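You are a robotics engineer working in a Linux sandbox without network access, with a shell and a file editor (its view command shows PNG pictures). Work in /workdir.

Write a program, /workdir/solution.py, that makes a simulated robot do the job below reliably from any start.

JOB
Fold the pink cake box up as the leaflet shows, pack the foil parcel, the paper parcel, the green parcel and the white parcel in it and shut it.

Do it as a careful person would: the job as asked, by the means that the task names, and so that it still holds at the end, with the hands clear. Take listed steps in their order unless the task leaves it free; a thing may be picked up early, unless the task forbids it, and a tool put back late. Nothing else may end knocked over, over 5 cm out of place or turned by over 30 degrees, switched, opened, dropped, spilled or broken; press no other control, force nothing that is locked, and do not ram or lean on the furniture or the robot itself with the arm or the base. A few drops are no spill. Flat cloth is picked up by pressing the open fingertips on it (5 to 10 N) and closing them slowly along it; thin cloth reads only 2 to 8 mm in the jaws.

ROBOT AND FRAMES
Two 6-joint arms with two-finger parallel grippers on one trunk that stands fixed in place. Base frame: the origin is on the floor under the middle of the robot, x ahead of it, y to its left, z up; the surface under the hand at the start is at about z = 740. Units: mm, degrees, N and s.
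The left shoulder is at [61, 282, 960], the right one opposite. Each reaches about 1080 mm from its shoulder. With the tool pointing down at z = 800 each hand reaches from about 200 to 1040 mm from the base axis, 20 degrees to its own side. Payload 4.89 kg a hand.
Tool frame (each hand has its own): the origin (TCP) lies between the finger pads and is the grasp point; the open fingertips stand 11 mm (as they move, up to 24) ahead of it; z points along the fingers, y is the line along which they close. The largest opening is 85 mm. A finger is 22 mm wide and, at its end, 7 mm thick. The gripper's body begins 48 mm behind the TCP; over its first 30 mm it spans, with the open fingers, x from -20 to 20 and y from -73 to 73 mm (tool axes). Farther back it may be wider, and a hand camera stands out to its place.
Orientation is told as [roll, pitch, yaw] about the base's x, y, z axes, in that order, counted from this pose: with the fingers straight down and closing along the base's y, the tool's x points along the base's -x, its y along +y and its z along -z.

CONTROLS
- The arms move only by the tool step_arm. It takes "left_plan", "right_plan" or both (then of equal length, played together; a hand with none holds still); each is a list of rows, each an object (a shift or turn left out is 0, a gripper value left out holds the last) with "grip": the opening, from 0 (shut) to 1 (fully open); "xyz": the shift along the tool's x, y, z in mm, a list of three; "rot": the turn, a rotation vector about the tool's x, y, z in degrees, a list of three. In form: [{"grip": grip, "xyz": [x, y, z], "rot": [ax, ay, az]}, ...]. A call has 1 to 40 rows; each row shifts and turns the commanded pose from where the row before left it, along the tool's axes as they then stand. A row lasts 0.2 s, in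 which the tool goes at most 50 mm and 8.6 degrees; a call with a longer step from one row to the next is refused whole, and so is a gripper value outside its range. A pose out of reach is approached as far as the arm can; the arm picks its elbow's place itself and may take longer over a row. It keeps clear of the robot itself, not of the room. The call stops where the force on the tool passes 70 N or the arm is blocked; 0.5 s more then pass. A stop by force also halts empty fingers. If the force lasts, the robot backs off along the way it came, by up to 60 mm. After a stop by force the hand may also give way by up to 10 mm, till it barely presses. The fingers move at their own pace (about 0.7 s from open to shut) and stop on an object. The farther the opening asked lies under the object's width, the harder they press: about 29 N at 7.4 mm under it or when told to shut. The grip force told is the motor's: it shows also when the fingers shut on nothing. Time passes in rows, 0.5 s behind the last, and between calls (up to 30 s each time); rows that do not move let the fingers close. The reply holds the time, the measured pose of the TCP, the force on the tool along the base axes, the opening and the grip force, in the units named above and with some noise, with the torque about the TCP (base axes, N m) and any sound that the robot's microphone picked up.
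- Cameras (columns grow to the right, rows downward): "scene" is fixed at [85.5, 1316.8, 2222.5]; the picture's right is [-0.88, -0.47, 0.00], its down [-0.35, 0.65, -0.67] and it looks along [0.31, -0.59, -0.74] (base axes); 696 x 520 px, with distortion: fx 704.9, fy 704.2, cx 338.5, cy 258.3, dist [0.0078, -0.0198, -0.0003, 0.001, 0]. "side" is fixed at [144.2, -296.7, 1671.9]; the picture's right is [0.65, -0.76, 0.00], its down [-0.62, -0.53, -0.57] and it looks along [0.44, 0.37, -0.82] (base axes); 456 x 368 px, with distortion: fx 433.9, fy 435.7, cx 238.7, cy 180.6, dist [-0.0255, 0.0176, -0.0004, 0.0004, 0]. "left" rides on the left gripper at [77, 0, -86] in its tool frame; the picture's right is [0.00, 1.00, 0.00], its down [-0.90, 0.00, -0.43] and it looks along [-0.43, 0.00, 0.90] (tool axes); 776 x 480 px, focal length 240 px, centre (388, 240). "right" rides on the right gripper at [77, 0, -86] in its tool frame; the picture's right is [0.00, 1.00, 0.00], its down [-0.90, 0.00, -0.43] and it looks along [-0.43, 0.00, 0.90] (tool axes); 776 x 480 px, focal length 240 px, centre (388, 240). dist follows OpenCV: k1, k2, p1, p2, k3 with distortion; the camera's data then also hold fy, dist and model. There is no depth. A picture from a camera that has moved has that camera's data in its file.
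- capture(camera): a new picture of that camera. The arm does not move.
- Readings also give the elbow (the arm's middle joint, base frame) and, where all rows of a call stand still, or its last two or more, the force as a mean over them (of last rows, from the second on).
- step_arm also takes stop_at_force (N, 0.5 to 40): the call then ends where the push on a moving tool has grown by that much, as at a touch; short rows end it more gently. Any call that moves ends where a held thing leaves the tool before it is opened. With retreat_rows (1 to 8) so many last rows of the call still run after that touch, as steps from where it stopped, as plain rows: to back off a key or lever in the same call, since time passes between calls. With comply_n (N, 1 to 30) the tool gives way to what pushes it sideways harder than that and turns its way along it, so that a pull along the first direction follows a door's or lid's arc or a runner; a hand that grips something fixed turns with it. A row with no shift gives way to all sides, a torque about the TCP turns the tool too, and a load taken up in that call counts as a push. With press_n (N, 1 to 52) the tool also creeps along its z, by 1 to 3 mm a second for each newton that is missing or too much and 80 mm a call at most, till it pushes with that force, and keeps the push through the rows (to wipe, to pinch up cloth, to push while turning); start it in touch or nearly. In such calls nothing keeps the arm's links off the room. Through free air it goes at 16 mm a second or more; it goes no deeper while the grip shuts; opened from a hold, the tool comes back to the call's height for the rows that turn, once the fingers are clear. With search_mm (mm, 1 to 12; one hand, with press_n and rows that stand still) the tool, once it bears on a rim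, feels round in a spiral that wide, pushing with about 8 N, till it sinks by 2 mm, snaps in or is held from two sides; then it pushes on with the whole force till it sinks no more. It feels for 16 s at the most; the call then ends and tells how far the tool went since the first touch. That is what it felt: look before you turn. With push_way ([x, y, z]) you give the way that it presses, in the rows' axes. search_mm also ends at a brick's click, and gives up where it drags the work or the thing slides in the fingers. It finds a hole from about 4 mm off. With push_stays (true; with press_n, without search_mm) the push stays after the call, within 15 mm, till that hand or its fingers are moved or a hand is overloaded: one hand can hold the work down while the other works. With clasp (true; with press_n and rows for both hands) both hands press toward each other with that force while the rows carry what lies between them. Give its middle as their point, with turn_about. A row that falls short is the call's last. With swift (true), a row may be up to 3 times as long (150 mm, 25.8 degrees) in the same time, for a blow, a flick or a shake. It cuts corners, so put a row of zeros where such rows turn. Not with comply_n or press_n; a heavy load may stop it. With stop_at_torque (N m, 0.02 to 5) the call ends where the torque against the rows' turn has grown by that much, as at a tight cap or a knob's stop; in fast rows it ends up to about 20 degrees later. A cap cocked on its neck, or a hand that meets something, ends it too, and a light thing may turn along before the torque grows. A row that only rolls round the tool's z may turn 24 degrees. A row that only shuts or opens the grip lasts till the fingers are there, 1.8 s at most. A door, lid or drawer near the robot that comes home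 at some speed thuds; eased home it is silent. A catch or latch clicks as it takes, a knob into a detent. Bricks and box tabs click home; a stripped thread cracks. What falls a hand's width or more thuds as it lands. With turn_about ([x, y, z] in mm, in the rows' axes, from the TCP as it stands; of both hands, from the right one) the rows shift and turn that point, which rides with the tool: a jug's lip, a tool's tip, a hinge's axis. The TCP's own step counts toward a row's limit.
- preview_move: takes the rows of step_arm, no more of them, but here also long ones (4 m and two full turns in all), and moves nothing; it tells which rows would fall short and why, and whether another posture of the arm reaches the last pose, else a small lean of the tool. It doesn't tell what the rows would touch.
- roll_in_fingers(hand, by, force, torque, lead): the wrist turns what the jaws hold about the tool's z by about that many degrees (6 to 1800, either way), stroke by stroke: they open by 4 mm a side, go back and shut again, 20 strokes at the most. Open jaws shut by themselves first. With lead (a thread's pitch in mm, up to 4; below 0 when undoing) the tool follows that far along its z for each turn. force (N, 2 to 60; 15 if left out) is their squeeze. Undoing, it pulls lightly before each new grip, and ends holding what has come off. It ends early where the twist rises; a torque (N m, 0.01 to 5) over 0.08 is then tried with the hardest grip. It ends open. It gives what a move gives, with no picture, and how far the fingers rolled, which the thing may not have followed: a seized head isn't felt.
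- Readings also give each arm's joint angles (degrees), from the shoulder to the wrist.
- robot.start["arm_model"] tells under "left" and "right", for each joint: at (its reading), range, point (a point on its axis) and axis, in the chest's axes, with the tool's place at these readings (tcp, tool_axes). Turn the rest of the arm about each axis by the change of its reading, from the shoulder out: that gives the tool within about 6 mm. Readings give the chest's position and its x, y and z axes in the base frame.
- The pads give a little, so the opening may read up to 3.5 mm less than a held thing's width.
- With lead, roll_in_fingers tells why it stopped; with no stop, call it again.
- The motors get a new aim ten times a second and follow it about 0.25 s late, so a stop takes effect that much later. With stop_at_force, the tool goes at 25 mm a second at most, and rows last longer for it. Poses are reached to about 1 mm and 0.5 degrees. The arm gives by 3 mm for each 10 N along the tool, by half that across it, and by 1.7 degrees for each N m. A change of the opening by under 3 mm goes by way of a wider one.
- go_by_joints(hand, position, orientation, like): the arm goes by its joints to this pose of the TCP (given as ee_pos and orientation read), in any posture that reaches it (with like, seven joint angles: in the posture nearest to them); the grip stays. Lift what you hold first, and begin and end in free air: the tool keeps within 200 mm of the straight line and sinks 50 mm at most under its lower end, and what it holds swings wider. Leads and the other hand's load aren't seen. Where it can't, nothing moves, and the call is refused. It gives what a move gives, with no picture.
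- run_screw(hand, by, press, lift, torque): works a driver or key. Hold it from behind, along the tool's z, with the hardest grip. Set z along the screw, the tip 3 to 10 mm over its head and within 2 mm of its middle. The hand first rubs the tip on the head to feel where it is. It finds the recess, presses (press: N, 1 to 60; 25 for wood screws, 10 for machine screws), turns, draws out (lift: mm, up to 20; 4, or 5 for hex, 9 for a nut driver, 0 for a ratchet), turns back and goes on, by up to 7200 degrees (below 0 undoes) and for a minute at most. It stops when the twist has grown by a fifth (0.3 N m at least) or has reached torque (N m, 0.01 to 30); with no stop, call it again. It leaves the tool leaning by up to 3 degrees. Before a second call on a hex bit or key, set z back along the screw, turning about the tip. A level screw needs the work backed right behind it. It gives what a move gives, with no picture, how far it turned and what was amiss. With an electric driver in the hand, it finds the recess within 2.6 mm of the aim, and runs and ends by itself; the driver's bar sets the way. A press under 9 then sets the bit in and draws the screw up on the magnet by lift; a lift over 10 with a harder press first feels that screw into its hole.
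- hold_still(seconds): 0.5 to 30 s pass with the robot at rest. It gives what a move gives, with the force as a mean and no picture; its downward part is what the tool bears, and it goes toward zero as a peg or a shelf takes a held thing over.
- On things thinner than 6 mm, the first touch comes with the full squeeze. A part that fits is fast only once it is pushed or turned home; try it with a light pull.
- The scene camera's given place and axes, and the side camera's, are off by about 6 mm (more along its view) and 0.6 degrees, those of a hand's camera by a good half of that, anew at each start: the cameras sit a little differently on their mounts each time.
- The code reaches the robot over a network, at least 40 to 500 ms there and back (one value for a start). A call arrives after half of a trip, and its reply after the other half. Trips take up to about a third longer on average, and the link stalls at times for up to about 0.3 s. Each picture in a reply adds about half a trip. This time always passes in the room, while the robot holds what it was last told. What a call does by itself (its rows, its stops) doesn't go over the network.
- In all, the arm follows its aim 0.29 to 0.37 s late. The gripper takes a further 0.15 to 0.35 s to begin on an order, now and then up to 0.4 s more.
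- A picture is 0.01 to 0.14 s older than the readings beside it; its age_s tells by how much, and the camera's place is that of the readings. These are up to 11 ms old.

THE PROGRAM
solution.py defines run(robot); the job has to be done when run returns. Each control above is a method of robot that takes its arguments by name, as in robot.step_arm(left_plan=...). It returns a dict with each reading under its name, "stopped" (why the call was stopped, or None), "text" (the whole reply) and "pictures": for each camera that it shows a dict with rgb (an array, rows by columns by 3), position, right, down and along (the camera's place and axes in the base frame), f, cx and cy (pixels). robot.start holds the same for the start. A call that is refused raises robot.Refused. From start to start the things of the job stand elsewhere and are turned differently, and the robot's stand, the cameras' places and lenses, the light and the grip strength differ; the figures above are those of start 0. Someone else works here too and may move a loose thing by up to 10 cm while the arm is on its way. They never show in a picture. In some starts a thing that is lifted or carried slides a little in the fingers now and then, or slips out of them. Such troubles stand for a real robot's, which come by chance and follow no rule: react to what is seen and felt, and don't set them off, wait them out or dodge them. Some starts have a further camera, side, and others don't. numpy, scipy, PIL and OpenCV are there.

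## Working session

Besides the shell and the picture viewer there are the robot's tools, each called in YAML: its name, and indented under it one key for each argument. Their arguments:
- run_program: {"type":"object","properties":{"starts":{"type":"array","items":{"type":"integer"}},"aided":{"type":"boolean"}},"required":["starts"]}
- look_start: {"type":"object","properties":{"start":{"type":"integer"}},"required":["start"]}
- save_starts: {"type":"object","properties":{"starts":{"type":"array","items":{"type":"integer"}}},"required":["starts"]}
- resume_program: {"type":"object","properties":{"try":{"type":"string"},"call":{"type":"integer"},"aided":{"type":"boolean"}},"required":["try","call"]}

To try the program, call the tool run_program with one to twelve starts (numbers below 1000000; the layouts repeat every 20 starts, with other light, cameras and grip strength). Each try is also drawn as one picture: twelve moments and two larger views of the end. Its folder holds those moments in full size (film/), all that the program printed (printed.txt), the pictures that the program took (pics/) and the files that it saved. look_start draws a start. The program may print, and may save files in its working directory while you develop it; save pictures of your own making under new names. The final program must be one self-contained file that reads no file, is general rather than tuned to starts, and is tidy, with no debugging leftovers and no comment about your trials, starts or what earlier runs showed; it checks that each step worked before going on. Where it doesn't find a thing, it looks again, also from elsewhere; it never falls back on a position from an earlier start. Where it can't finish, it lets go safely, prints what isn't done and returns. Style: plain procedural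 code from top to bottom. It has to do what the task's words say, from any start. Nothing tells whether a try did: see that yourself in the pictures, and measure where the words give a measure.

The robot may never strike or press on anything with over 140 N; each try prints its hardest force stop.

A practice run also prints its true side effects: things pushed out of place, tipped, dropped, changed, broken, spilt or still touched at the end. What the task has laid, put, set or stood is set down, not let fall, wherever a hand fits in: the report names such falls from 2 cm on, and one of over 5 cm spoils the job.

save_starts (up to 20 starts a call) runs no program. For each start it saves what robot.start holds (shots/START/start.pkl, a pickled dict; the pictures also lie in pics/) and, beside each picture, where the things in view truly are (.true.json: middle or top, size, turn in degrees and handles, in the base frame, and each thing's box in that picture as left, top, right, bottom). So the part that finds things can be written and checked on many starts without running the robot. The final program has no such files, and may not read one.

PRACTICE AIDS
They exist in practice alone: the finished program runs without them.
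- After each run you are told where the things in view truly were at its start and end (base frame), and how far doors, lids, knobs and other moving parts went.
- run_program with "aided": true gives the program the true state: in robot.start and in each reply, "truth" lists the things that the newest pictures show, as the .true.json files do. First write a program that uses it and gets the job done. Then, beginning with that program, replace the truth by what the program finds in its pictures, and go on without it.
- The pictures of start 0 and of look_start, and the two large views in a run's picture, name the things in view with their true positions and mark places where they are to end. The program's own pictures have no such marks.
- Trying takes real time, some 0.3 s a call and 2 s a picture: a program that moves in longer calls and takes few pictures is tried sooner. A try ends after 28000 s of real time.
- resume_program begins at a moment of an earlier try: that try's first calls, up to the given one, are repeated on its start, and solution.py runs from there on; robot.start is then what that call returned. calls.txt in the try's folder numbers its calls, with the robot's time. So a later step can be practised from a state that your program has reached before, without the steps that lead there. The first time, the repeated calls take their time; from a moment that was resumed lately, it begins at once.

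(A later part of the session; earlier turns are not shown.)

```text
truly, parts that move: pink cake box back wall turns from 90 (shut) to 0 (open) degrees: -0 at the start, -0.1 to 157.6 on the way, 91.2 at the end; pink cake box left back ear turns from 90 (shut) to 0 (open) degrees: 0 at the start, -32.6 to 139.7 on the way, 89.6 at the end; pink cake box lid turns from 90 (shut) to 0 (open) degrees: 0 at the start, -56.4 to 90.6 on the way, 90.6 at the end; pink cake box left lid wing turns from 90 (shut) to 0 (open) degrees: 0 at the start, 0 to 149.3 on the way, 89.1 at the end; pink cake box left outer wall turns from 90 (shut) to 0 (open) degrees: 0 at the start, -0.1 to 90.4 on the way, 89.5 at the end; pink cake box left wall top turns from 90 (shut) to 0 (open) degrees: 0 at the start, -0.5 to 91.8 on the way, 87.5 at the end; pink cake box right back ear turns from 90 (shut) to 0 (open) degrees: 0 at the start, -58.7 to 139.9 on the way, 89.6 at the end; pink cake box tuck flap turns from 90 (shut) to 0 (open) degrees: -0 at the start, -21 to 119.6 on the way, 88.9 at the end
While trying to pack the paper parcel: the right hand was stopped: stopped in row 9 (right hand): the held thing left the tool; the commanded pose is now the measured one
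The box is folded, packed and shut.

start 115: the program ran to its end; ended at 1704 s after 488 calls; force stops 0; side effects: none; picture: runs/054_start115/film.png
truly, at the start (base frame, mm): pink cake box middle [450.0, 220.0, 741.0], turned -111.0 degrees; foil parcel middle [384.0, -255.0, 754.0], turned -13.0 degrees; pink cake box inside top [453.0, 219.0, 742.0], turned -111.0 degrees; paper parcel middle [396.0, -194.0, 754.0], turned -14.0 degrees; green parcel middle [408.0, -133.0, 754.0], turned -15.0 degrees; white parcel middle [419.0, -72.0, 754.0], turned -16.0 degrees; pink cake box left lid wing middle [677.0, 264.0, 741.0], turned to 0.0 degrees (shut 90.0, open 0.0); pink cake box left back ear middle [587.0, 310.0, 741.0], turned to 0.0 degrees (shut 90.0, open 0.0); blue dish cloth middle [590.0, -447.0, 759.0], its own corners [[685.0, -508.0, 743.0], [638.0, -416.0, 742.0], [553.0, -356.0, 741.0], [549.0, -558.0, 742.0]], 26% lying open; pink cake box lid middle [632.0, 151.0, 741.0], turned to 0.0 degrees (shut 90.0, open 0.0); pink cake box back wall middle [541.0, 185.0, 741.0], turned to -0.0 degrees (shut 90.0, open 0.0); pink cake box left outer wall middle [499.0, 349.0, 741.0], turned to 0.0 degrees (shut 90.0, open 0.0); pink cake box left wall top middle [511.0, 381.0, 741.0], turned to 0.0 degrees (shut 90.0, open 0.0); pink cake box left inner wall middle [523.0, 413.0, 741.0], turned to 0.0 degrees (shut 90.0, open 0.0); pink cake box tuck flap middle [719.0, 117.0, 741.0], turned to -0.0 degrees (shut 90.0, open 0.0); pink cake box left front ear middle [407.0, 379.0, 741.0], turned to -0.0 degrees (shut 90.0, open 0.0)
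truly, at the end (base frame, mm): pink cake box middle [470.0, 150.0, 741.0], turned -80.0 degrees; pink cake box inside top [474.0, 151.0, 742.0], turned -80.0 degrees; paper parcel middle [486.0, 77.0, 752.0], turned 10.0 degrees; green parcel middle [465.0, 186.0, 752.0], turned 11.0 degrees; white parcel middle [479.0, 132.0, 752.0], turned 11.0 degrees; serving tray middle [402.0, -164.0, 745.0], turned -14.0 degrees; pink cake box right wall top middle [489.0, 48.0, 805.0], turned to 82.4 degrees (shut 90.0, open 0.0); pink cake box right front ear middle [450.0, 42.0, 774.0], turned to 89.6 degrees (shut 90.0, open 0.0); pink cake box right lid wing middle [486.0, 54.0, 778.0], turned to 89.4 degrees (shut 90.0, open 0.0); pink cake box right outer wall middle [489.0, 46.0, 773.0], turned to 89.6 degrees (shut 90.0, open 0.0); pink cake box right inner wall middle [488.0, 51.0, 774.0], turned to 96.9 degrees (shut 90.0, open 0.0); cake box leaflet middle [747.0, 630.0, 873.0], turned -79.0 degrees; pink cake box right back ear middle [524.0, 55.0, 771.0], turned to 89.6 degrees (shut 90.0, open 0.0); pink cake box lid middle [470.0, 150.0, 803.0], turned to 90.6 degrees (shut 90.0, open 0.0); red tea towel middle [358.0, -452.0, 758.0], its own corners [[350.0, -553.0, 741.0], [299.0, -439.0, 743.0], [318.0, -353.0, 745.0], [464.0, -444.0, 741.0]], 21% lying open
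truly, parts that move: pink cake box left lid wing turns from 90 (shut) to 0 (open) degrees: 0 at the start, 0 to 146.5 on the way, 89.1 at the end; pink cake box left back ear turns from 90 (shut) to 0 (open) degrees: 0 at the start, -28.6 to 137.2 on the way, 89.6 at the end; pink cake box lid turns from 90 (shut) to 0 (open) degrees: 0 at the start, -54.2 to 90.6 on the way, 90.6 at the end; pink cake box back wall turns from 90 (shut) to 0 (open) degrees: -0 at the start, -0.1 to 156.1 on the way, 91.2 at the end; pink cake box left outer wall turns from 90 (shut) to 0 (open) degrees: 0 at the start, -0.3 to 90.5 on the way, 89.6 at the end; pink cake box left wall top turns from 90 (shut) to 0 (open) degrees: 0 at the start, -0.6 to 89.7 on the way, 85.4 at the end; pink cake box left inner wall turns from 90 (shut) to 0 (open) degrees: 0 at the start, 0 to 130.8 on the way, 93.6 at the end; pink cake box tuck flap turns from 90 (shut) to 0 (open) degrees: -0 at the start, -22.5 to 116.4 on the way, 88.9 at the end
The box is folded, packed and shut.

start 116: the program ran to its end; ended at 1499 s after 477 calls; force stops 0; side effects: none; picture: runs/054_start116/film.png
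truly, at the start (base frame, mm): pink cake box middle [555.0, 188.0, 741.0], turned 13.0 degrees; foil parcel middle [527.0, -174.0, 754.0], turned -78.0 degrees; pink cake box inside top [555.0, 191.0, 742.0], turned 13.0 degrees; paper parcel middle [587.0, -160.0, 754.0], turned -79.0 degrees; green parcel middle [648.0, -145.0, 754.0], turned -80.0 degrees; white parcel middle [708.0, -131.0, 754.0], turned -81.0 degrees; serving tray middle [618.0, -153.0, 745.0], turned -79.0 degrees; pink cake box right outer wall middle [690.0, 218.0, 741.0], turned to 0.0 degrees (shut 90.0, open 0.0); pink cake box back wall middle [534.0, 283.0, 741.0], turned to -0.0 degrees (shut 90.0, open 0.0); pink cake box right back ear middle [664.0, 311.0, 741.0], turned to 0.0 degrees (shut 90.0, open 0.0); pink cake box right wall top middle [724.0, 225.0, 741.0], turned to 0.0 degrees (shut 90.0, open 0.0); pink cake box right inner wall middle [757.0, 233.0, 741.0], turned to 0.0 degrees (shut 90.0, open 0.0); pink cake box front wall middle [577.0, 92.0, 741.0], turned to 0.0 degrees (shut 90.0, open 0.0); pink cake box right front ear middle [706.0, 122.0, 741.0], turned to -0.0 degrees (shut 90.0, open 0.0); blue dish cloth middle [640.0, -498.0, 759.0], its own corners [[735.0, -559.0, 743.0], [688.0, -467.0, 742.0], [603.0, -407.0, 741.0], [598.0, -608.0, 742.0]], 26% lying open; pink cake box lid middle [513.0, 378.0, 741.0], turned to 0.0 degrees (shut 90.0, open 0.0)
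truly, at the end (base frame, mm): pink cake box middle [458.0, 152.0, 741.0], turned -80.0 degrees; foil parcel middle [447.0, 223.0, 752.0], turned -168.0 degrees; pink cake box inside top [462.0, 153.0, 742.0], turned -80.0 degrees; paper parcel middle [478.0, 81.0, 752.0], turned -170.0 degrees; green parcel middle [455.0, 189.0, 752.0], turned -168.0 degrees; white parcel middle [468.0, 133.0, 752.0], turned -168.0 degrees; pink cake box right wall top middle [476.0, 50.0, 805.0], turned to 83.1 degrees (shut 90.0, open 0.0); pink cake box right front ear middle [438.0, 43.0, 774.0], turned to 89.6 degrees (shut 90.0, open 0.0); pink cake box right lid wing middle [474.0, 56.0, 778.0], turned to 89.1 degrees (shut 90.0, open 0.0); pink cake box right outer wall middle [477.0, 48.0, 773.0], turned to 89.6 degrees (shut 90.0, open 0.0); serving tray middle [617.0, -153.0, 745.0], turned -79.0 degrees; pink cake box right inner wall middle [476.0, 53.0, 774.0], turned to 96.2 degrees (shut 90.0, open 0.0); pink cake box right back ear middle [512.0, 57.0, 771.0], turned to 89.6 degrees (shut 90.0, open 0.0); pink cake box lid middle [458.0, 152.0, 803.0], turned to 90.6 degrees (shut 90.0, open 0.0)
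truly, parts that move: pink cake box right outer wall turns from 90 (shut) to 0 (open) degrees: 0 at the start, -0.3 to 90.4 on the way, 89.6 at the end; pink cake box back wall turns from 90 (shut) to 0 (open) degrees: -0 at the start, -0.1 to 155.4 on the way, 91.2 at the end; pink cake box right back ear turns from 90 (shut) to 0 (open) degrees: 0 at the start, -50.2 to 137.5 on the way, 89.6 at the end; pink cake box right wall top turns from 90 (shut) to 0 (open) degrees: 0 at the start, -0.6 to 89.2 on the way, 83.1 at the end; pink cake box right inner wall turns from 90 (shut) to 0 (open) degrees: 0 at the start, 0 to 124.4 on the way, 96.2 at the end; pink cake box front wall turns from 90 (shut) to 0 (open) degrees: 0 at the start, 0 to 148.9 on the way, 84.7 at the end; pink cake box right front ear turns from 90 (shut) to 0 (open) degrees: -0 at the start, -19.1 to 141.5 on the way, 89.6 at the end; pink cake box lid turns from 90 (shut) to 0 (open) degrees: 0 at the start, -53.5 to 90.6 on the way, 90.6 at the end
The box is folded, packed and shut.

start 117: the program ran to its end; ended at 1533 s after 508 calls; force stops 0; side effects: none; picture: runs/054_start117/film.png
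truly, at the start (base frame, mm): pink cake box middle [409.0, 170.0, 741.0], turned -107.0 degrees; foil parcel middle [410.0, -280.0, 754.0], turned -52.0 degrees; pink cake box inside top [413.0, 169.0, 742.0], turned -107.0 degrees; paper parcel middle [458.0, -241.0, 754.0], turned -53.0 degrees; green parcel middle [506.0, -201.0, 754.0], turned -54.0 degrees; white parcel middle [554.0, -162.0, 754.0], turned -55.0 degrees; pink cake box back wall middle [503.0, 142.0, 741.0], turned to -0.0 degrees (shut 90.0, open 0.0); pink cake box lid middle [596.0, 114.0, 741.0], turned to 0.0 degrees (shut 90.0, open 0.0); pink cake box left back ear middle [539.0, 270.0, 741.0], turned to 0.0 degrees (shut 90.0, open 0.0); pink cake box left lid wing middle [633.0, 231.0, 741.0], turned to 0.0 degrees (shut 90.0, open 0.0); serving tray middle [482.0, -222.0, 745.0], turned -53.0 degrees; pink cake box right lid wing middle [563.0, -3.0, 741.0], turned to 0.0 degrees (shut 90.0, open 0.0); pink cake box right back ear middle [463.0, 15.0, 741.0], turned to 0.0 degrees (shut 90.0, open 0.0); pink cake box tuck flap middle [686.0, 88.0, 741.0], turned to -0.0 degrees (shut 90.0, open 0.0); pink cake box left outer wall middle [448.0, 302.0, 741.0], turned to 0.0 degrees (shut 90.0, open 0.0); pink cake box left wall top middle [458.0, 335.0, 741.0], turned to 0.0 degrees (shut 90.0, open 0.0)
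truly, at the end (base frame, mm): pink cake box middle [458.0, 155.0, 741.0], turned -81.0 degrees; foil parcel middle [451.0, 228.0, 752.0], turned 11.0 degrees; pink cake box inside top [462.0, 156.0, 742.0], turned -81.0 degrees; paper parcel middle [473.0, 82.0, 752.0], turned 7.0 degrees; green parcel middle [457.0, 192.0, 752.0], turned 10.0 degrees; white parcel middle [468.0, 136.0, 752.0], turned 9.0 degrees; serving tray middle [482.0, -222.0, 745.0], turned -53.0 degrees; pink cake box right wall top middle [473.0, 53.0, 805.0], turned to 83.7 degrees (shut 90.0, open 0.0); pink cake box right front ear middle [435.0, 47.0, 774.0], turned to 89.6 degrees (shut 90.0, open 0.0); pink cake box right outer wall middle [474.0, 50.0, 773.0], turned to 89.6 degrees (shut 90.0, open 0.0); pink cake box right lid wing middle [471.0, 58.0, 778.0], turned to 89.1 degrees (shut 90.0, open 0.0); pink cake box right inner wall middle [473.0, 56.0, 774.0], turned to 95.6 degrees (shut 90.0, open 0.0); pink cake box right back ear middle [509.0, 58.0, 771.0], turned to 89.6 degrees (shut 90.0, open 0.0); pink cake box lid middle [458.0, 155.0, 803.0], turned to 90.6 degrees (shut 90.0, open 0.0)
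truly, parts that move: pink cake box back wall turns from 90 (shut) to 0 (open) degrees: -0 at the start, -0.1 to 155.1 on the way, 91.2 at the end; pink cake box lid turns from 90 (shut) to 0 (open) degrees: 0 at the start, -53.3 to 90.6 on the way, 90.6 at the end; pink cake box left back ear turns from 90 (shut) to 0 (open) degrees: 0 at the start, -26.2 to 138.9 on the way, 89.6 at the end; pink cake box left lid wing turns from 90 (shut) to 0 (open) degrees: 0 at the start, 0 to 146.2 on the way, 89.1 at the end; pink cake box right lid wing turns from 90 (shut) to 0 (open) degrees: 0 at the start, 0 to 144.4 on the way, 89.1 at the end; pink cake box right back ear turns from 90 (shut) to 0 (open) degrees: 0 at the start, -49.1 to 136 on the way, 89.6 at the end; pink cake box tuck flap turns from 90 (shut) to 0 (open) degrees: -0 at the start, -9.7 to 109.9 on the way, 88.9 at the end; pink cake box left outer wall turns from 90 (shut) to 0 (open) degrees: 0 at the start, -0.1 to 90.4 on the way, 89.6 at the end
While trying to pack the green parcel: the right hand was stopped: stopped in row 4 (right hand): the held thing left the tool; the commanded pose is now the measured one
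The box is folded, packed and shut.

start 118: the program ran to its end; ended at 1550 s after 459 calls; force stops 0; side effects: none; picture: runs/054_start118/film.png
truly, at the start (base frame, mm): pink cake box middle [545.0, 197.0, 741.0], turned 0.0 degrees; foil parcel middle [434.0, -179.0, 754.0], turned -87.0 degrees; pink cake box inside top [545.0, 201.0, 742.0], turned 0.0 degrees; paper parcel middle [496.0, -174.0, 754.0], turned -88.0 degrees; green parcel middle [558.0, -169.0, 754.0], turned -89.0 degrees; white parcel middle [620.0, -164.0, 754.0], turned -90.0 degrees; pink cake box back wall middle [546.0, 295.0, 741.0], turned to -0.0 degrees (shut 90.0, open 0.0); serving tray middle [527.0, -172.0, 745.0], turned -88.0 degrees; pink cake box front wall middle [545.0, 99.0, 741.0], turned to 0.0 degrees (shut 90.0, open 0.0); pink cake box right outer wall middle [683.0, 196.0, 741.0], turned to 0.0 degrees (shut 90.0, open 0.0); pink cake box left outer wall middle [407.0, 197.0, 741.0], turned to 0.0 degrees (shut 90.0, open 0.0); pink cake box right back ear middle [679.0, 292.0, 741.0], turned to 0.0 degrees (shut 90.0, open 0.0); pink cake box left back ear middle [413.0, 294.0, 741.0], turned to 0.0 degrees (shut 90.0, open 0.0); pink cake box lid middle [546.0, 391.0, 741.0], turned to 0.0 degrees (shut 90.0, open 0.0); pink cake box right wall top middle [718.0, 196.0, 741.0], turned to 0.0 degrees (shut 90.0, open 0.0); pink cake box left wall top middle [373.0, 197.0, 741.0], turned to 0.0 degrees (shut 90.0, open 0.0)
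truly, at the end (base frame, mm): pink cake box middle [453.0, 148.0, 741.0], turned -79.0 degrees; foil parcel middle [447.0, 220.0, 752.0], turned -168.0 degrees; pink cake box inside top [457.0, 149.0, 742.0], turned -79.0 degrees; paper parcel middle [476.0, 74.0, 752.0], turned -170.0 degrees; green parcel middle [454.0, 185.0, 752.0], turned -168.0 degrees; white parcel middle [466.0, 130.0, 752.0], turned -169.0 degrees; serving tray middle [527.0, -172.0, 745.0], turned -88.0 degrees; pink cake box right wall top middle [473.0, 46.0, 805.0], turned to 81.7 degrees (shut 90.0, open 0.0); pink cake box right front ear middle [435.0, 39.0, 774.0], turned to 89.6 degrees (shut 90.0, open 0.0); pink cake box right lid wing middle [470.0, 52.0, 778.0], turned to 89.1 degrees (shut 90.0, open 0.0); pink cake box right outer wall middle [473.0, 44.0, 773.0], turned to 89.6 degrees (shut 90.0, open 0.0); pink cake box right inner wall middle [472.0, 49.0, 774.0], turned to 97.6 degrees (shut 90.0, open 0.0); pink cake box right back ear middle [508.0, 53.0, 771.0], turned to 89.6 degrees (shut 90.0, open 0.0); cake box leaflet middle [760.0, 592.0, 873.0], turned -77.0 degrees; pink cake box lid middle [453.0, 148.0, 803.0], turned to 90.6 degrees (shut 90.0, open 0.0)
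truly, parts that move: pink cake box back wall turns from 90 (shut) to 0 (open) degrees: -0 at the start, -0.1 to 157.3 on the way, 91.2 at the end; pink cake box front wall turns from 90 (shut) to 0 (open) degrees: 0 at the start, 0 to 149.3 on the way, 85.7 at the end; pink cake box right outer wall turns from 90 (shut) to 0 (open) degrees: 0 at the start, -0.2 to 90.4 on the way, 89.6 at the end; pink cake box left outer wall turns from 90 (shut) to 0 (open) degrees: 0 at the start, -0.1 to 90.4 on the way, 89.6 at the end; pink cake box right back ear turns from 90 (shut) to 0 (open) degrees: 0 at the start, -57.4 to 138.8 on the way, 89.6 at the end; pink cake box left back ear turns from 90 (shut) to 0 (open) degrees: 0 at the start, -31.5 to 142.3 on the way, 89.6 at the end; pink cake box lid turns from 90 (shut) to 0 (open) degrees: 0 at the start, -56.1 to 90.6 on the way, 90.6 at the end; pink cake box right wall top turns from 90 (shut) to 0 (open) degrees: 0 at the start, -0.7 to 87.6 on the way, 81.7 at the end
The box is folded, packed and shut.

start 119: the program ran to its end; ended at 1510 s after 470 calls; force stops 0; side effects: none; picture: runs/054_start119/film.png
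truly, at the start (base frame, mm): pink cake box middle [558.0, 260.0, 741.0], turned -116.0 degrees; foil parcel middle [597.0, -117.0, 754.0], turned -144.0 degrees; pink cake box inside top [561.0, 258.0, 742.0], turned -116.0 degrees; paper parcel middle [635.0, -166.0, 754.0], turned -145.0 degrees; green parcel middle [672.0, -215.0, 754.0], turned -146.0 degrees; white parcel middle [710.0, -265.0, 754.0], turned -148.0 degrees; serving tray middle [653.0, -191.0, 745.0], turned -145.0 degrees; pink cake box back wall middle [645.0, 216.0, 741.0], turned to -0.0 degrees (shut 90.0, open 0.0); pink cake box left back ear middle [703.0, 336.0, 741.0], turned to 0.0 degrees (shut 90.0, open 0.0); pink cake box left lid wing middle [788.0, 281.0, 741.0], turned to 0.0 degrees (shut 90.0, open 0.0); pink cake box lid middle [732.0, 173.0, 741.0], turned to 0.0 degrees (shut 90.0, open 0.0); pink cake box left outer wall middle [619.0, 384.0, 741.0], turned to 0.0 degrees (shut 90.0, open 0.0); pink cake box left wall top middle [634.0, 414.0, 741.0], turned to 0.0 degrees (shut 90.0, open 0.0); pink cake box tuck flap middle [816.0, 131.0, 741.0], turned to -0.0 degrees (shut 90.0, open 0.0); blue dish cloth middle [740.0, -498.0, 759.0], its own corners [[835.0, -559.0, 743.0], [788.0, -467.0, 742.0], [703.0, -407.0, 741.0], [698.0, -608.0, 742.0]], 26% lying open; pink cake box left inner wall middle [649.0, 445.0, 741.0], turned to 0.0 degrees (shut 90.0, open 0.0)
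truly, at the end (base frame, mm): pink cake box middle [456.0, 152.0, 741.0], turned -79.0 degrees; foil parcel middle [442.0, 223.0, 752.0], turned -168.0 degrees; pink cake box inside top [460.0, 153.0, 742.0], turned -79.0 degrees; paper parcel middle [473.0, 77.0, 752.0], turned -169.0 degrees; green parcel middle [452.0, 189.0, 752.0], turned -168.0 degrees; pink cake box right wall top middle [476.0, 50.0, 805.0], turned to 83.6 degrees (shut 90.0, open 0.0); pink cake box right front ear middle [438.0, 43.0, 774.0], turned to 89.6 degrees (shut 90.0, open 0.0); pink cake box right lid wing middle [474.0, 56.0, 778.0], turned to 89.1 degrees (shut 90.0, open 0.0); pink cake box right outer wall middle [477.0, 48.0, 773.0], turned to 89.6 degrees (shut 90.0, open 0.0); pink cake box right inner wall middle [476.0, 53.0, 774.0], turned to 95.7 degrees (shut 90.0, open 0.0); pink cake box right back ear middle [511.0, 57.0, 771.0], turned to 89.6 degrees (shut 90.0, open 0.0); serving tray middle [653.0, -191.0, 745.0], turned -146.0 degrees; pink cake box lid middle [456.0, 152.0, 803.0], turned to 90.6 degrees (shut 90.0, open 0.0)
truly, parts that move: pink cake box back wall turns from 90 (shut) to 0 (open) degrees: -0 at the start, -0.1 to 156.8 on the way, 91.2 at the end; pink cake box left back ear turns from 90 (shut) to 0 (open) degrees: 0 at the start, -30.4 to 137.8 on the way, 89.6 at the end; pink cake box left lid wing turns from 90 (shut) to 0 (open) degrees: 0 at the start, 0 to 145.8 on the way, 89.1 at the end; pink cake box lid turns from 90 (shut) to 0 (open) degrees: 0 at the start, -54.2 to 90.6 on the way, 90.6 at the end; pink cake box left outer wall turns from 90 (shut) to 0 (open) degrees: 0 at the start, -0.1 to 90.4 on the way, 89.6 at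 the end; pink cake box left wall top turns from 90 (shut) to 0 (open) degrees: 0 at the start, -0.7 to 88.9 on the way, 84.4 at the end; pink cake box tuck flap turns from 90 (shut) to 0 (open) degrees: -0 at the start, -10.1 to 113.7 on the way, 88.9 at the end; pink cake box left inner wall turns from 90 (shut) to 0 (open) degrees: 0 at the start, 0 to 131.5 on the way, 94.9 at the end
The box is folded, packed and shut.

start 233: the program ran to its end; ended at 1532 s after 483 calls; force stops 0; side effects: none; picture: runs/054_start233/film.png
truly, at the start (base frame, mm): pink cake box middle [422.0, 107.0, 741.0], turned -124.0 degrees; foil parcel middle [492.0, -184.0, 756.0], turned -96.0 degrees; pink cake box inside top [426.0, 105.0, 742.0], turned -124.0 degrees; paper parcel middle [554.0, -189.0, 756.0], turned -97.0 degrees; green parcel middle [616.0, -193.0, 755.0], turned -98.0 degrees; white parcel middle [678.0, -198.0, 755.0], turned -99.0 degrees; pink cake box left back ear middle [577.0, 163.0, 741.0], turned to -0.0 degrees (shut 90.0, open 0.0); pink cake box left inner wall middle [538.0, 278.0, 741.0], turned to 0.0 degrees (shut 90.0, open 0.0); pink cake box left wall top middle [519.0, 250.0, 741.0], turned to 0.0 degrees (shut 90.0, open 0.0); pink cake box left outer wall middle [500.0, 221.0, 741.0], turned to -0.0 degrees (shut 90.0, open 0.0); serving tray middle [585.0, -191.0, 747.0], turned -97.0 degrees; pink cake box left lid wing middle [654.0, 97.0, 741.0], turned to -0.0 degrees (shut 90.0, open 0.0); pink cake box right lid wing middle [516.0, -104.0, 741.0], turned to -0.1 degrees (shut 90.0, open 0.0); pink cake box back wall middle [503.0, 52.0, 741.0], turned to 0.0 degrees (shut 90.0, open 0.0);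 pink cake box left front ear middle [418.0, 272.0, 741.0], turned to -0.0 degrees (shut 90.0, open 0.0); pink cake box lid middle [583.0, -3.0, 741.0], turned to -0.1 degrees (shut 90.0, open 0.0)
truly, at the end (base frame, mm): pink cake box middle [453.0, 148.0, 741.0], turned -79.0 degrees; foil parcel middle [443.0, 220.0, 752.0], turned -166.0 degrees; pink cake box inside top [457.0, 149.0, 742.0], turned -79.0 degrees; paper parcel middle [474.0, 76.0, 752.0], turned -171.0 degrees; green parcel middle [448.0, 185.0, 752.0], turned -166.0 degrees; white parcel middle [464.0, 129.0, 752.0], turned -168.0 degrees; pink cake box right wall top middle [473.0, 47.0, 805.0], turned to 81.9 degrees (shut 90.0, open 0.0); serving tray middle [585.0, -191.0, 745.0], turned -97.0 degrees; pink cake box right front ear middle [435.0, 39.0, 774.0], turned to 89.6 degrees (shut 90.0, open 0.0); pink cake box right outer wall middle [474.0, 44.0, 773.0], turned to 89.6 degrees (shut 90.0, open 0.0); pink cake box right lid wing middle [470.0, 52.0, 778.0], turned to 90.1 degrees (shut 90.0, open 0.0); pink cake box right inner wall middle [473.0, 49.0, 774.0], turned to 97.4 degrees (shut 90.0, open 0.0); pink cake box right back ear middle [508.0, 54.0, 771.0], turned to 89.6 degrees (shut 90.0, open 0.0); pink cake box lid middle [453.0, 148.0, 803.0], turned to 90.6 degrees (shut 90.0, open 0.0)
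truly, parts that move: pink cake box left back ear turns from 90 (shut) to 0 (open) degrees: -0 at the start, -23.6 to 141.2 on the way, 89.6 at the end; pink cake box left inner wall turns from 90 (shut) to 0 (open) degrees: 0 at the start, 0 to 130 on the way, 94.7 at the end; pink cake box left wall top turns from 90 (shut) to 0 (open) degrees: 0 at the start, -0.5 to 88.5 on the way, 84.5 at the end; pink cake box left outer wall turns from 90 (shut) to 0 (open) degrees: -0 at the start, -0.1 to 90.4 on the way, 89.6 at the end; pink cake box left lid wing turns from 90 (shut) to 0 (open) degrees: -0 at the start, -0.1 to 151.4 on the way, 90.1 at the end; pink cake box right lid wing turns from 90 (shut) to 0 (open) degrees: -0.1 at the start, -0.2 to 151.2 on the way, 90.1 at the end; pink cake box back wall turns from 90 (shut) to 0 (open) degrees: 0 at the start, -0.1 to 154.1 on the way, 91.2 at the end; pink cake box left front ear turns from 90 (shut) to 0 (open) degrees: -0 at the start, -18.6 to 140.2 on the way, 89.6 at the end
The box is folded, packed and shut.

start 337: the program ran to its end; ended at 1587 s after 499 calls; force stops 0; side effects: none; picture: runs/054_start337/film.png
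truly, at the start (base frame, mm): pink cake box middle [409.0, 170.0, 741.0], turned -107.0 degrees; foil parcel middle [410.0, -280.0, 754.0], turned -52.0 degrees; pink cake box inside top [413.0, 169.0, 742.0], turned -107.0 degrees; paper parcel middle [458.0, -241.0, 754.0], turned -53.0 degrees; green parcel middle [506.0, -201.0, 754.0], turned -54.0 degrees; white parcel middle [554.0, -162.0, 754.0], turned -55.0 degrees; pink cake box left back ear middle [539.0, 270.0, 741.0], turned to 0.0 degrees (shut 90.0, open 0.0); pink cake box left lid wing middle [633.0, 231.0, 741.0], turned to 0.0 degrees (shut 90.0, open 0.0); pink cake box back wall middle [503.0, 142.0, 741.0], turned to -0.0 degrees (shut 90.0, open 0.0); pink cake box lid middle [596.0, 114.0, 741.0], turned to 0.0 degrees (shut 90.0, open 0.0); pink cake box left outer wall middle [448.0, 302.0, 741.0], turned to 0.0 degrees (shut 90.0, open 0.0); pink cake box left wall top middle [458.0, 335.0, 741.0], turned to 0.0 degrees (shut 90.0, open 0.0); pink cake box tuck flap middle [686.0, 88.0, 741.0], turned to -0.0 degrees (shut 90.0, open 0.0); pink cake box left inner wall middle [468.0, 368.0, 741.0], turned to 0.0 degrees (shut 90.0, open 0.0); pink cake box right lid wing middle [563.0, -3.0, 741.0], turned to 0.0 degrees (shut 90.0, open 0.0); pink cake box right back ear middle [463.0, 15.0, 741.0], turned to 0.0 degrees (shut 90.0, open 0.0)
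truly, at the end (base frame, mm): pink cake box middle [458.0, 150.0, 741.0], turned -79.0 degrees; pink cake box inside top [462.0, 151.0, 742.0], turned -79.0 degrees; paper parcel middle [476.0, 78.0, 752.0], turned 9.0 degrees; green parcel middle [452.0, 187.0, 752.0], turned 12.0 degrees; white parcel middle [463.0, 130.0, 752.0], turned 12.0 degrees; serving tray middle [482.0, -222.0, 745.0], turned -53.0 degrees; pink cake box right wall top middle [477.0, 48.0, 805.0], turned to 84.0 degrees (shut 90.0, open 0.0); pink cake box right front ear middle [439.0, 41.0, 774.0], turned to 89.6 degrees (shut 90.0, open 0.0); pink cake box right outer wall middle [478.0, 46.0, 773.0], turned to 89.6 degrees (shut 90.0, open 0.0); pink cake box right lid wing middle [474.0, 54.0, 778.0], turned to 90.0 degrees (shut 90.0, open 0.0); pink cake box right inner wall middle [477.0, 51.0, 774.0], turned to 95.3 degrees (shut 90.0, open 0.0); pink cake box right back ear middle [512.0, 55.0, 771.0], turned to 89.6 degrees (shut 90.0, open 0.0); pink cake box lid middle [458.0, 150.0, 803.0], turned to 90.6 degrees (shut 90.0, open 0.0)
truly, parts that move: pink cake box left back ear turns from 90 (shut) to 0 (open) degrees: 0 at the start, -29.4 to 137.5 on the way, 89.6 at the end; pink cake box left lid wing turns from 90 (shut) to 0 (open) degrees: 0 at the start, 0 to 150.8 on the way, 89.9 at the end; pink cake box back wall turns from 90 (shut) to 0 (open) degrees: -0 at the start, -0.1 to 156.4 on the way, 91.2 at the end; pink cake box lid turns from 90 (shut) to 0 (open) degrees: 0 at the start, -55 to 90.6 on the way, 90.6 at the end; pink cake box left outer wall turns from 90 (shut) to 0 (open) degrees: 0 at the start, -0.1 to 90.4 on the way, 89.6 at the end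; pink cake box left wall top turns from 90 (shut) to 0 (open) degrees: 0 at the start, -0.7 to 90.7 on the way, 86.7 at the end; pink cake box tuck flap turns from 90 (shut) to 0 (open) degrees: -0 at the start, -23.4 to 118.8 on the way, 88.9 at the end; pink cake box left inner wall turns from 90 (shut) to 0 (open) degrees: 0 at the start, 0 to 130.6 on the way, 92.5 at the end
The box is folded, packed and shut.

start 454: the program ran to its end; ended at 1484 s after 486 calls; force stops 0; side effects: none; picture: runs/054_start454/film.png
truly, at the start (base frame, mm): pink cake box middle [470.0, 261.0, 741.0], turned -108.0 degrees; foil parcel middle [626.0, -141.0, 754.0], turned 112.0 degrees; pink cake box inside top [474.0, 260.0, 742.0], turned -108.0 degrees; paper parcel middle [570.0, -166.0, 754.0], turned 111.0 degrees; green parcel middle [513.0, -191.0, 754.0], turned 110.0 degrees; white parcel middle [456.0, -216.0, 754.0], turned 109.0 degrees; pink cake box left lid wing middle [695.0, 316.0, 741.0], turned to 0.0 degrees (shut 90.0, open 0.0); pink cake box left back ear middle [603.0, 358.0, 741.0], turned to 0.0 degrees (shut 90.0, open 0.0); pink cake box lid middle [655.0, 201.0, 741.0], turned to 0.0 degrees (shut 90.0, open 0.0); pink cake box back wall middle [563.0, 231.0, 741.0], turned to -0.0 degrees (shut 90.0, open 0.0); serving tray middle [541.0, -178.0, 745.0], turned 111.0 degrees; pink cake box tuck flap middle [744.0, 171.0, 741.0], turned to -0.0 degrees (shut 90.0, open 0.0); pink cake box left outer wall middle [513.0, 392.0, 741.0], turned to 0.0 degrees (shut 90.0, open 0.0); pink cake box left wall top middle [524.0, 425.0, 741.0], turned to 0.0 degrees (shut 90.0, open 0.0); pink cake box left inner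 wall middle [534.0, 457.0, 741.0], turned to 0.0 degrees (shut 90.0, open 0.0); pink cake box right lid wing middle [619.0, 84.0, 741.0], turned to 0.0 degrees (shut 90.0, open 0.0)
truly, at the end (base frame, mm): pink cake box middle [503.0, 147.0, 741.0], turned -78.0 degrees; foil parcel middle [491.0, 217.0, 752.0], turned 13.0 degrees; pink cake box inside top [507.0, 148.0, 742.0], turned -78.0 degrees; paper parcel middle [522.0, 72.0, 752.0], turned 10.0 degrees; green parcel middle [501.0, 184.0, 752.0], turned 13.0 degrees; white parcel middle [514.0, 128.0, 752.0], turned 11.0 degrees; serving tray middle [541.0, -178.0, 745.0], turned 111.0 degrees; pink cake box right wall top middle [524.0, 46.0, 805.0], turned to 82.9 degrees (shut 90.0, open 0.0); cake box leaflet middle [725.0, 651.0, 873.0], turned -78.0 degrees; pink cake box right front ear middle [485.0, 38.0, 774.0], turned to 89.6 degrees (shut 90.0, open 0.0); pink cake box right lid wing middle [521.0, 51.0, 778.0], turned to 89.1 degrees (shut 90.0, open 0.0); pink cake box right outer wall middle [524.0, 43.0, 773.0], turned to 89.6 degrees (shut 90.0, open 0.0); pink cake box right inner wall middle [523.0, 48.0, 774.0], turned to 96.4 degrees (shut 90.0, open 0.0); pink cake box right back ear middle [559.0, 53.0, 771.0], turned to 89.6 degrees (shut 90.0, open 0.0); red tea towel middle [358.0, -452.0, 758.0], its own corners [[350.0, -553.0, 741.0], [299.0, -440.0, 743.0], [318.0, -353.0, 745.0], [464.0, -444.0, 741.0]], 21% lying open; pink cake box lid middle [503.0, 147.0, 803.0], turned to 90.6 degrees (shut 90.0, open 0.0)
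truly, parts that move: pink cake box left lid wing turns from 90 (shut) to 0 (open) degrees: 0 at the start, 0 to 148.5 on the way, 89.1 at the end; pink cake box left back ear turns from 90 (shut) to 0 (open) degrees: 0 at the start, -27.4 to 139.6 on the way, 89.6 at the end; pink cake box lid turns from 90 (shut) to 0 (open) degrees: 0 at the start, -54.4 to 90.6 on the way, 90.6 at the end; pink cake box back wall turns from 90 (shut) to 0 (open) degrees: -0 at the start, -0.1 to 155.5 on the way, 91.2 at the end; pink cake box tuck flap turns from 90 (shut) to 0 (open) degrees: -0 at the start, -22.1 to 125.1 on the way, 88.9 at the end; pink cake box left outer wall turns from 90 (shut) to 0 (open) degrees: 0 at the start, -0.1 to 90.4 on the way, 89.5 at the end; pink cake box left wall top turns from 90 (shut) to 0 (open) degrees: 0 at the start, -0.6 to 90.7 on the way, 86.8 at the end; pink cake box left inner wall turns from 90 (shut) to 0 (open) degrees: 0 at the start, 0 to 130 on the way, 92.5 at the end
The box is folded, packed and shut.

start 568: the program ran to its end; ended at 1857 s after 548 calls; force stops 0; side effects: none; picture: runs/054_start568/film.png
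truly, at the start (base frame, mm): pink cake box middle [494.0, 174.0, 741.0], turned -88.0 degrees; foil parcel middle [523.0, -333.0, 754.0], turned -21.0 degrees; pink cake box inside top [498.0, 174.0, 742.0], turned -88.0 degrees; paper parcel middle [543.0, -274.0, 754.0], turned -22.0 degrees; green parcel middle [564.0, -215.0, 754.0], turned -23.0 degrees; white parcel middle [584.0, -157.0, 754.0], turned -24.0 degrees; serving tray middle [554.0, -245.0, 745.0], turned -22.0 degrees; pink cake box left lid wing middle [687.0, 303.0, 741.0], turned to 0.0 degrees (shut 90.0, open 0.0); pink cake box lid middle [689.0, 181.0, 741.0], turned to 0.0 degrees (shut 90.0, open 0.0); pink cake box left back ear middle [586.0, 310.0, 741.0], turned to 0.0 degrees (shut 90.0, open 0.0); pink cake box back wall middle [592.0, 177.0, 741.0], turned to -0.0 degrees (shut 90.0, open 0.0); pink cake box tuck flap middle [783.0, 184.0, 741.0], turned to -0.0 degrees (shut 90.0, open 0.0); red tea towel middle [408.0, -552.0, 758.0], its own corners [[400.0, -653.0, 741.0], [349.0, -540.0, 743.0], [368.0, -453.0, 745.0], [514.0, -544.0, 741.0]], 21% lying open; blue dish cloth middle [640.0, -548.0, 759.0], its own corners [[735.0, -609.0, 743.0], [688.0, -517.0, 742.0], [603.0, -457.0, 741.0], [598.0, -658.0, 742.0]], 26% lying open; pink cake box left outer wall middle [489.0, 312.0, 741.0], turned to 0.0 degrees (shut 90.0, open 0.0); pink cake box left wall top middle [488.0, 346.0, 741.0], turned to 0.0 degrees (shut 90.0, open 0.0)
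truly, at the end (base frame, mm): pink cake box middle [394.0, 131.0, 741.0], turned -79.0 degrees; foil parcel middle [387.0, 202.0, 752.0], turned 11.0 degrees; pink cake box inside top [398.0, 132.0, 742.0], turned -79.0 degrees; paper parcel middle [412.0, 54.0, 752.0], turned 9.0 degrees; green parcel middle [395.0, 168.0, 752.0], turned 12.0 degrees; white parcel middle [403.0, 110.0, 752.0], turned 10.0 degrees; pink cake box right wall top middle [413.0, 29.0, 805.0], turned to 82.0 degrees (shut 90.0, open 0.0); pink cake box right lid wing middle [406.0, 34.0, 796.0], turned to 89.9 degrees (shut 90.0, open 0.0); serving tray middle [554.0, -245.0, 745.0], turned -22.0 degrees; pink cake box right outer wall middle [414.0, 27.0, 773.0], turned to 89.6 degrees (shut 90.0, open 0.0); pink cake box right front ear middle [375.0, 22.0, 774.0], turned to 89.6 degrees (shut 90.0, open 0.0); pink cake box right inner wall middle [413.0, 32.0, 774.0], turned to 97.3 degrees (shut 90.0, open 0.0); pink cake box right back ear middle [448.0, 36.0, 771.0], turned to 89.6 degrees (shut 90.0, open 0.0); pink cake box lid middle [396.0, 132.0, 819.0], turned to 76.2 degrees (shut 90.0, open 0.0); pink cake box tuck flap middle [331.0, 119.0, 804.0], turned to 97.3 degrees (shut 90.0, open 0.0)
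truly, parts that move: pink cake box left lid wing turns from 90 (shut) to 0 (open) degrees: 0 at the start, 0 to 147.1 on the way, 88.8 at the end; pink cake box lid turns from 90 (shut) to 0 (open) degrees: 0 at the start, -56.8 to 76.6 on the way, 76.2 at the end; pink cake box left back ear turns from 90 (shut) to 0 (open) degrees: 0 at the start, -32.5 to 140.1 on the way, 89.6 at the end; pink cake box back wall turns from 90 (shut) to 0 (open) degrees: -0 at the start, -0.1 to 157.8 on the way, 91.2 at the end; pink cake box tuck flap turns from 90 (shut) to 0 (open) degrees: -0 at the start, -24.1 to 114.9 on the way, 97.3 at the end; pink cake box left outer wall turns from 90 (shut) to 0 (open) degrees: 0 at the start, -0.1 to 90.6 on the way, 89.6 at the end; pink cake box left wall top turns from 90 (shut) to 0 (open) degrees: 0 at the start, -0.6 to 88.3 on the way, 83.4 at the end; pink cake box right wall top turns from 90 (shut) to 0 (open) degrees: 0 at the start, -0.5 to 87.6 on the way, 82 at the end
Not done, nor what follows it: shut the lid
```

```bash
cd /workdir; cp solution.py dev/solution_054.py; cat runs/054_start568/printed.txt | cut -c1-300; ls runs/054_start568/pics | grep png | tail -24 | tr '\n' ' '; tail -105 runs/054_start568/calls.txt | head -50 | cut -c1-200
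```

```text
Not done, nor what follows it: shut the lid
444_left.png 446_right.png 449_right.png 456_left.png 458_right.png 461_right.png 463_right.png 466_right.png 470_right.png 478_left.png 480_right.png 483_right.png 515_left.png 518_right.png 533_left.png 535_right.png 551_left.png 553_right.png 569_left.png 571_right.png 587_left.png 589_right.png 604_left.png 606_right.png 444 1432.5 s step_arm
445 1434.4 s step_arm
446 1436.7 s step_arm
447 1438.5 s step_arm
448 1440.8 s step_arm
449 1444.0 s step_arm
450 1445.8 s step_arm
451 1449.8 s step_arm
452 1470.5 s hold_still
453 1471.9 s step_arm
454 1474.3 s step_arm
455 1477.2 s step_arm
456 1478.9 s step_arm
457 1480.6 s step_arm
458 1485.3 s step_arm
459 1485.5 s capture
460 1490.1 s step_arm
461 1490.4 s capture
462 1495.7 s step_arm
463 1499.8 s step_arm
464 1503.5 s step_arm
465 1506.1 s step_arm
466 1508.8 s step_arm
467 1517.7 s step_arm
468 1521.1 s step_arm
469 1541.8 s hold_still
470 1543.4 s step_arm
471 1545.7 s step_arm
472 1548.6 s step_arm
473 1550.3 s step_arm
474 1552.0 s step_arm
475 1556.6 s step_arm
476 1556.9 s capture
477 1561.5 s step_arm
478 1561.8 s capture
479 1567.3 s step_arm
480 1571.5 s step_arm
481 1575.2 s step_arm
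482 1577.7 s step_arm
483 1580.2 s step_arm
484 1589.1 s step_arm
485 1592.7 s step_arm
486 1613.4 s hold_still
487 1615.3 s step_arm
488 1617.4 s step_arm
489 1620.2 s step_arm
490 1622.0 s step_arm
491 1623.8 s step_arm
492 1628.5 s step_arm
493 1628.7 s capture
```

View /workdir/runs/054_start568/film.png

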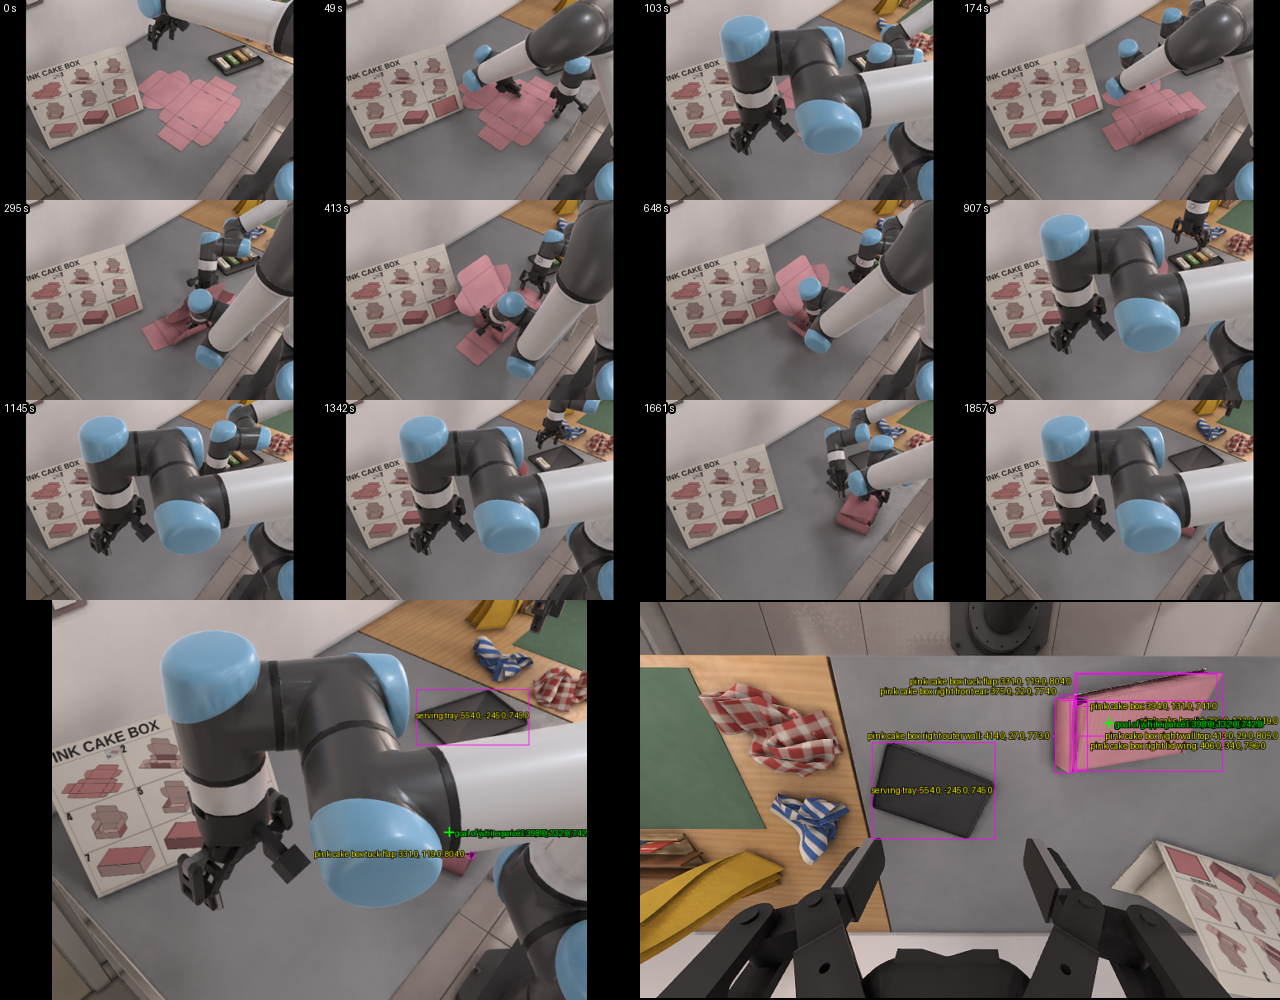

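```bash
cd /workdir; python3 - <<'E'
from PIL import Image
d='runs/054_start568/pics/'
L=[('478_left',(230,0,530,240)),('480_right',(240,20,540,260)),('483_right',(240,0,540,240)),('515_left',(240,0,540,240)),('518_right',(240,20,540,260)),('606_right',(240,20,540,260))]
im=Image.new('RGB',(1800,960))
for k,(n,b) in enumerate(L): im.paste(Image.open(d+n+'.png').convert('RGB').crop(b).resize((600,480),Image.LANCZOS),(k%3*600,k//3*480))
im.save('/tmp/a.png')
E
sed -n 425,460p runs/054_start568/calls.txt | tr '\n' ';'
```

```text
425 1376.9 s capture;426 1381.8 s step_arm;427 1385.9 s step_arm;428 1386.2 s capture;429 1389.4 s step_arm;430 1391.7 s step_arm;431 1395.8 s step_arm;432 1400.7 s step_arm;433 1402.8 s step_arm;434 1407.7 s step_arm;435 1411.2 s step_arm;436 1413.3 s step_arm;437 1414.6 s step_arm;438 1416.6 s step_arm;439 1420.6 s step_arm;440 1423.2 s step_arm;441 1425.6 s step_arm;442 1428.1 s step_arm;443 1430.6 s step_arm;444 1432.5 s step_arm;445 1434.4 s step_arm;446 1436.7 s step_arm;447 1438.5 s step_arm;448 1440.8 s step_arm;449 1444.0 s step_arm;450 1445.8 s step_arm;451 1449.8 s step_arm;452 1470.5 s hold_still;453 1471.9 s step_arm;454 1474.3 s step_arm;455 1477.2 s step_arm;456 1478.9 s step_arm;457 1480.6 s step_arm;458 1485.3 s step_arm;459 1485.5 s capture;460 1490.1 s step_arm;
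```

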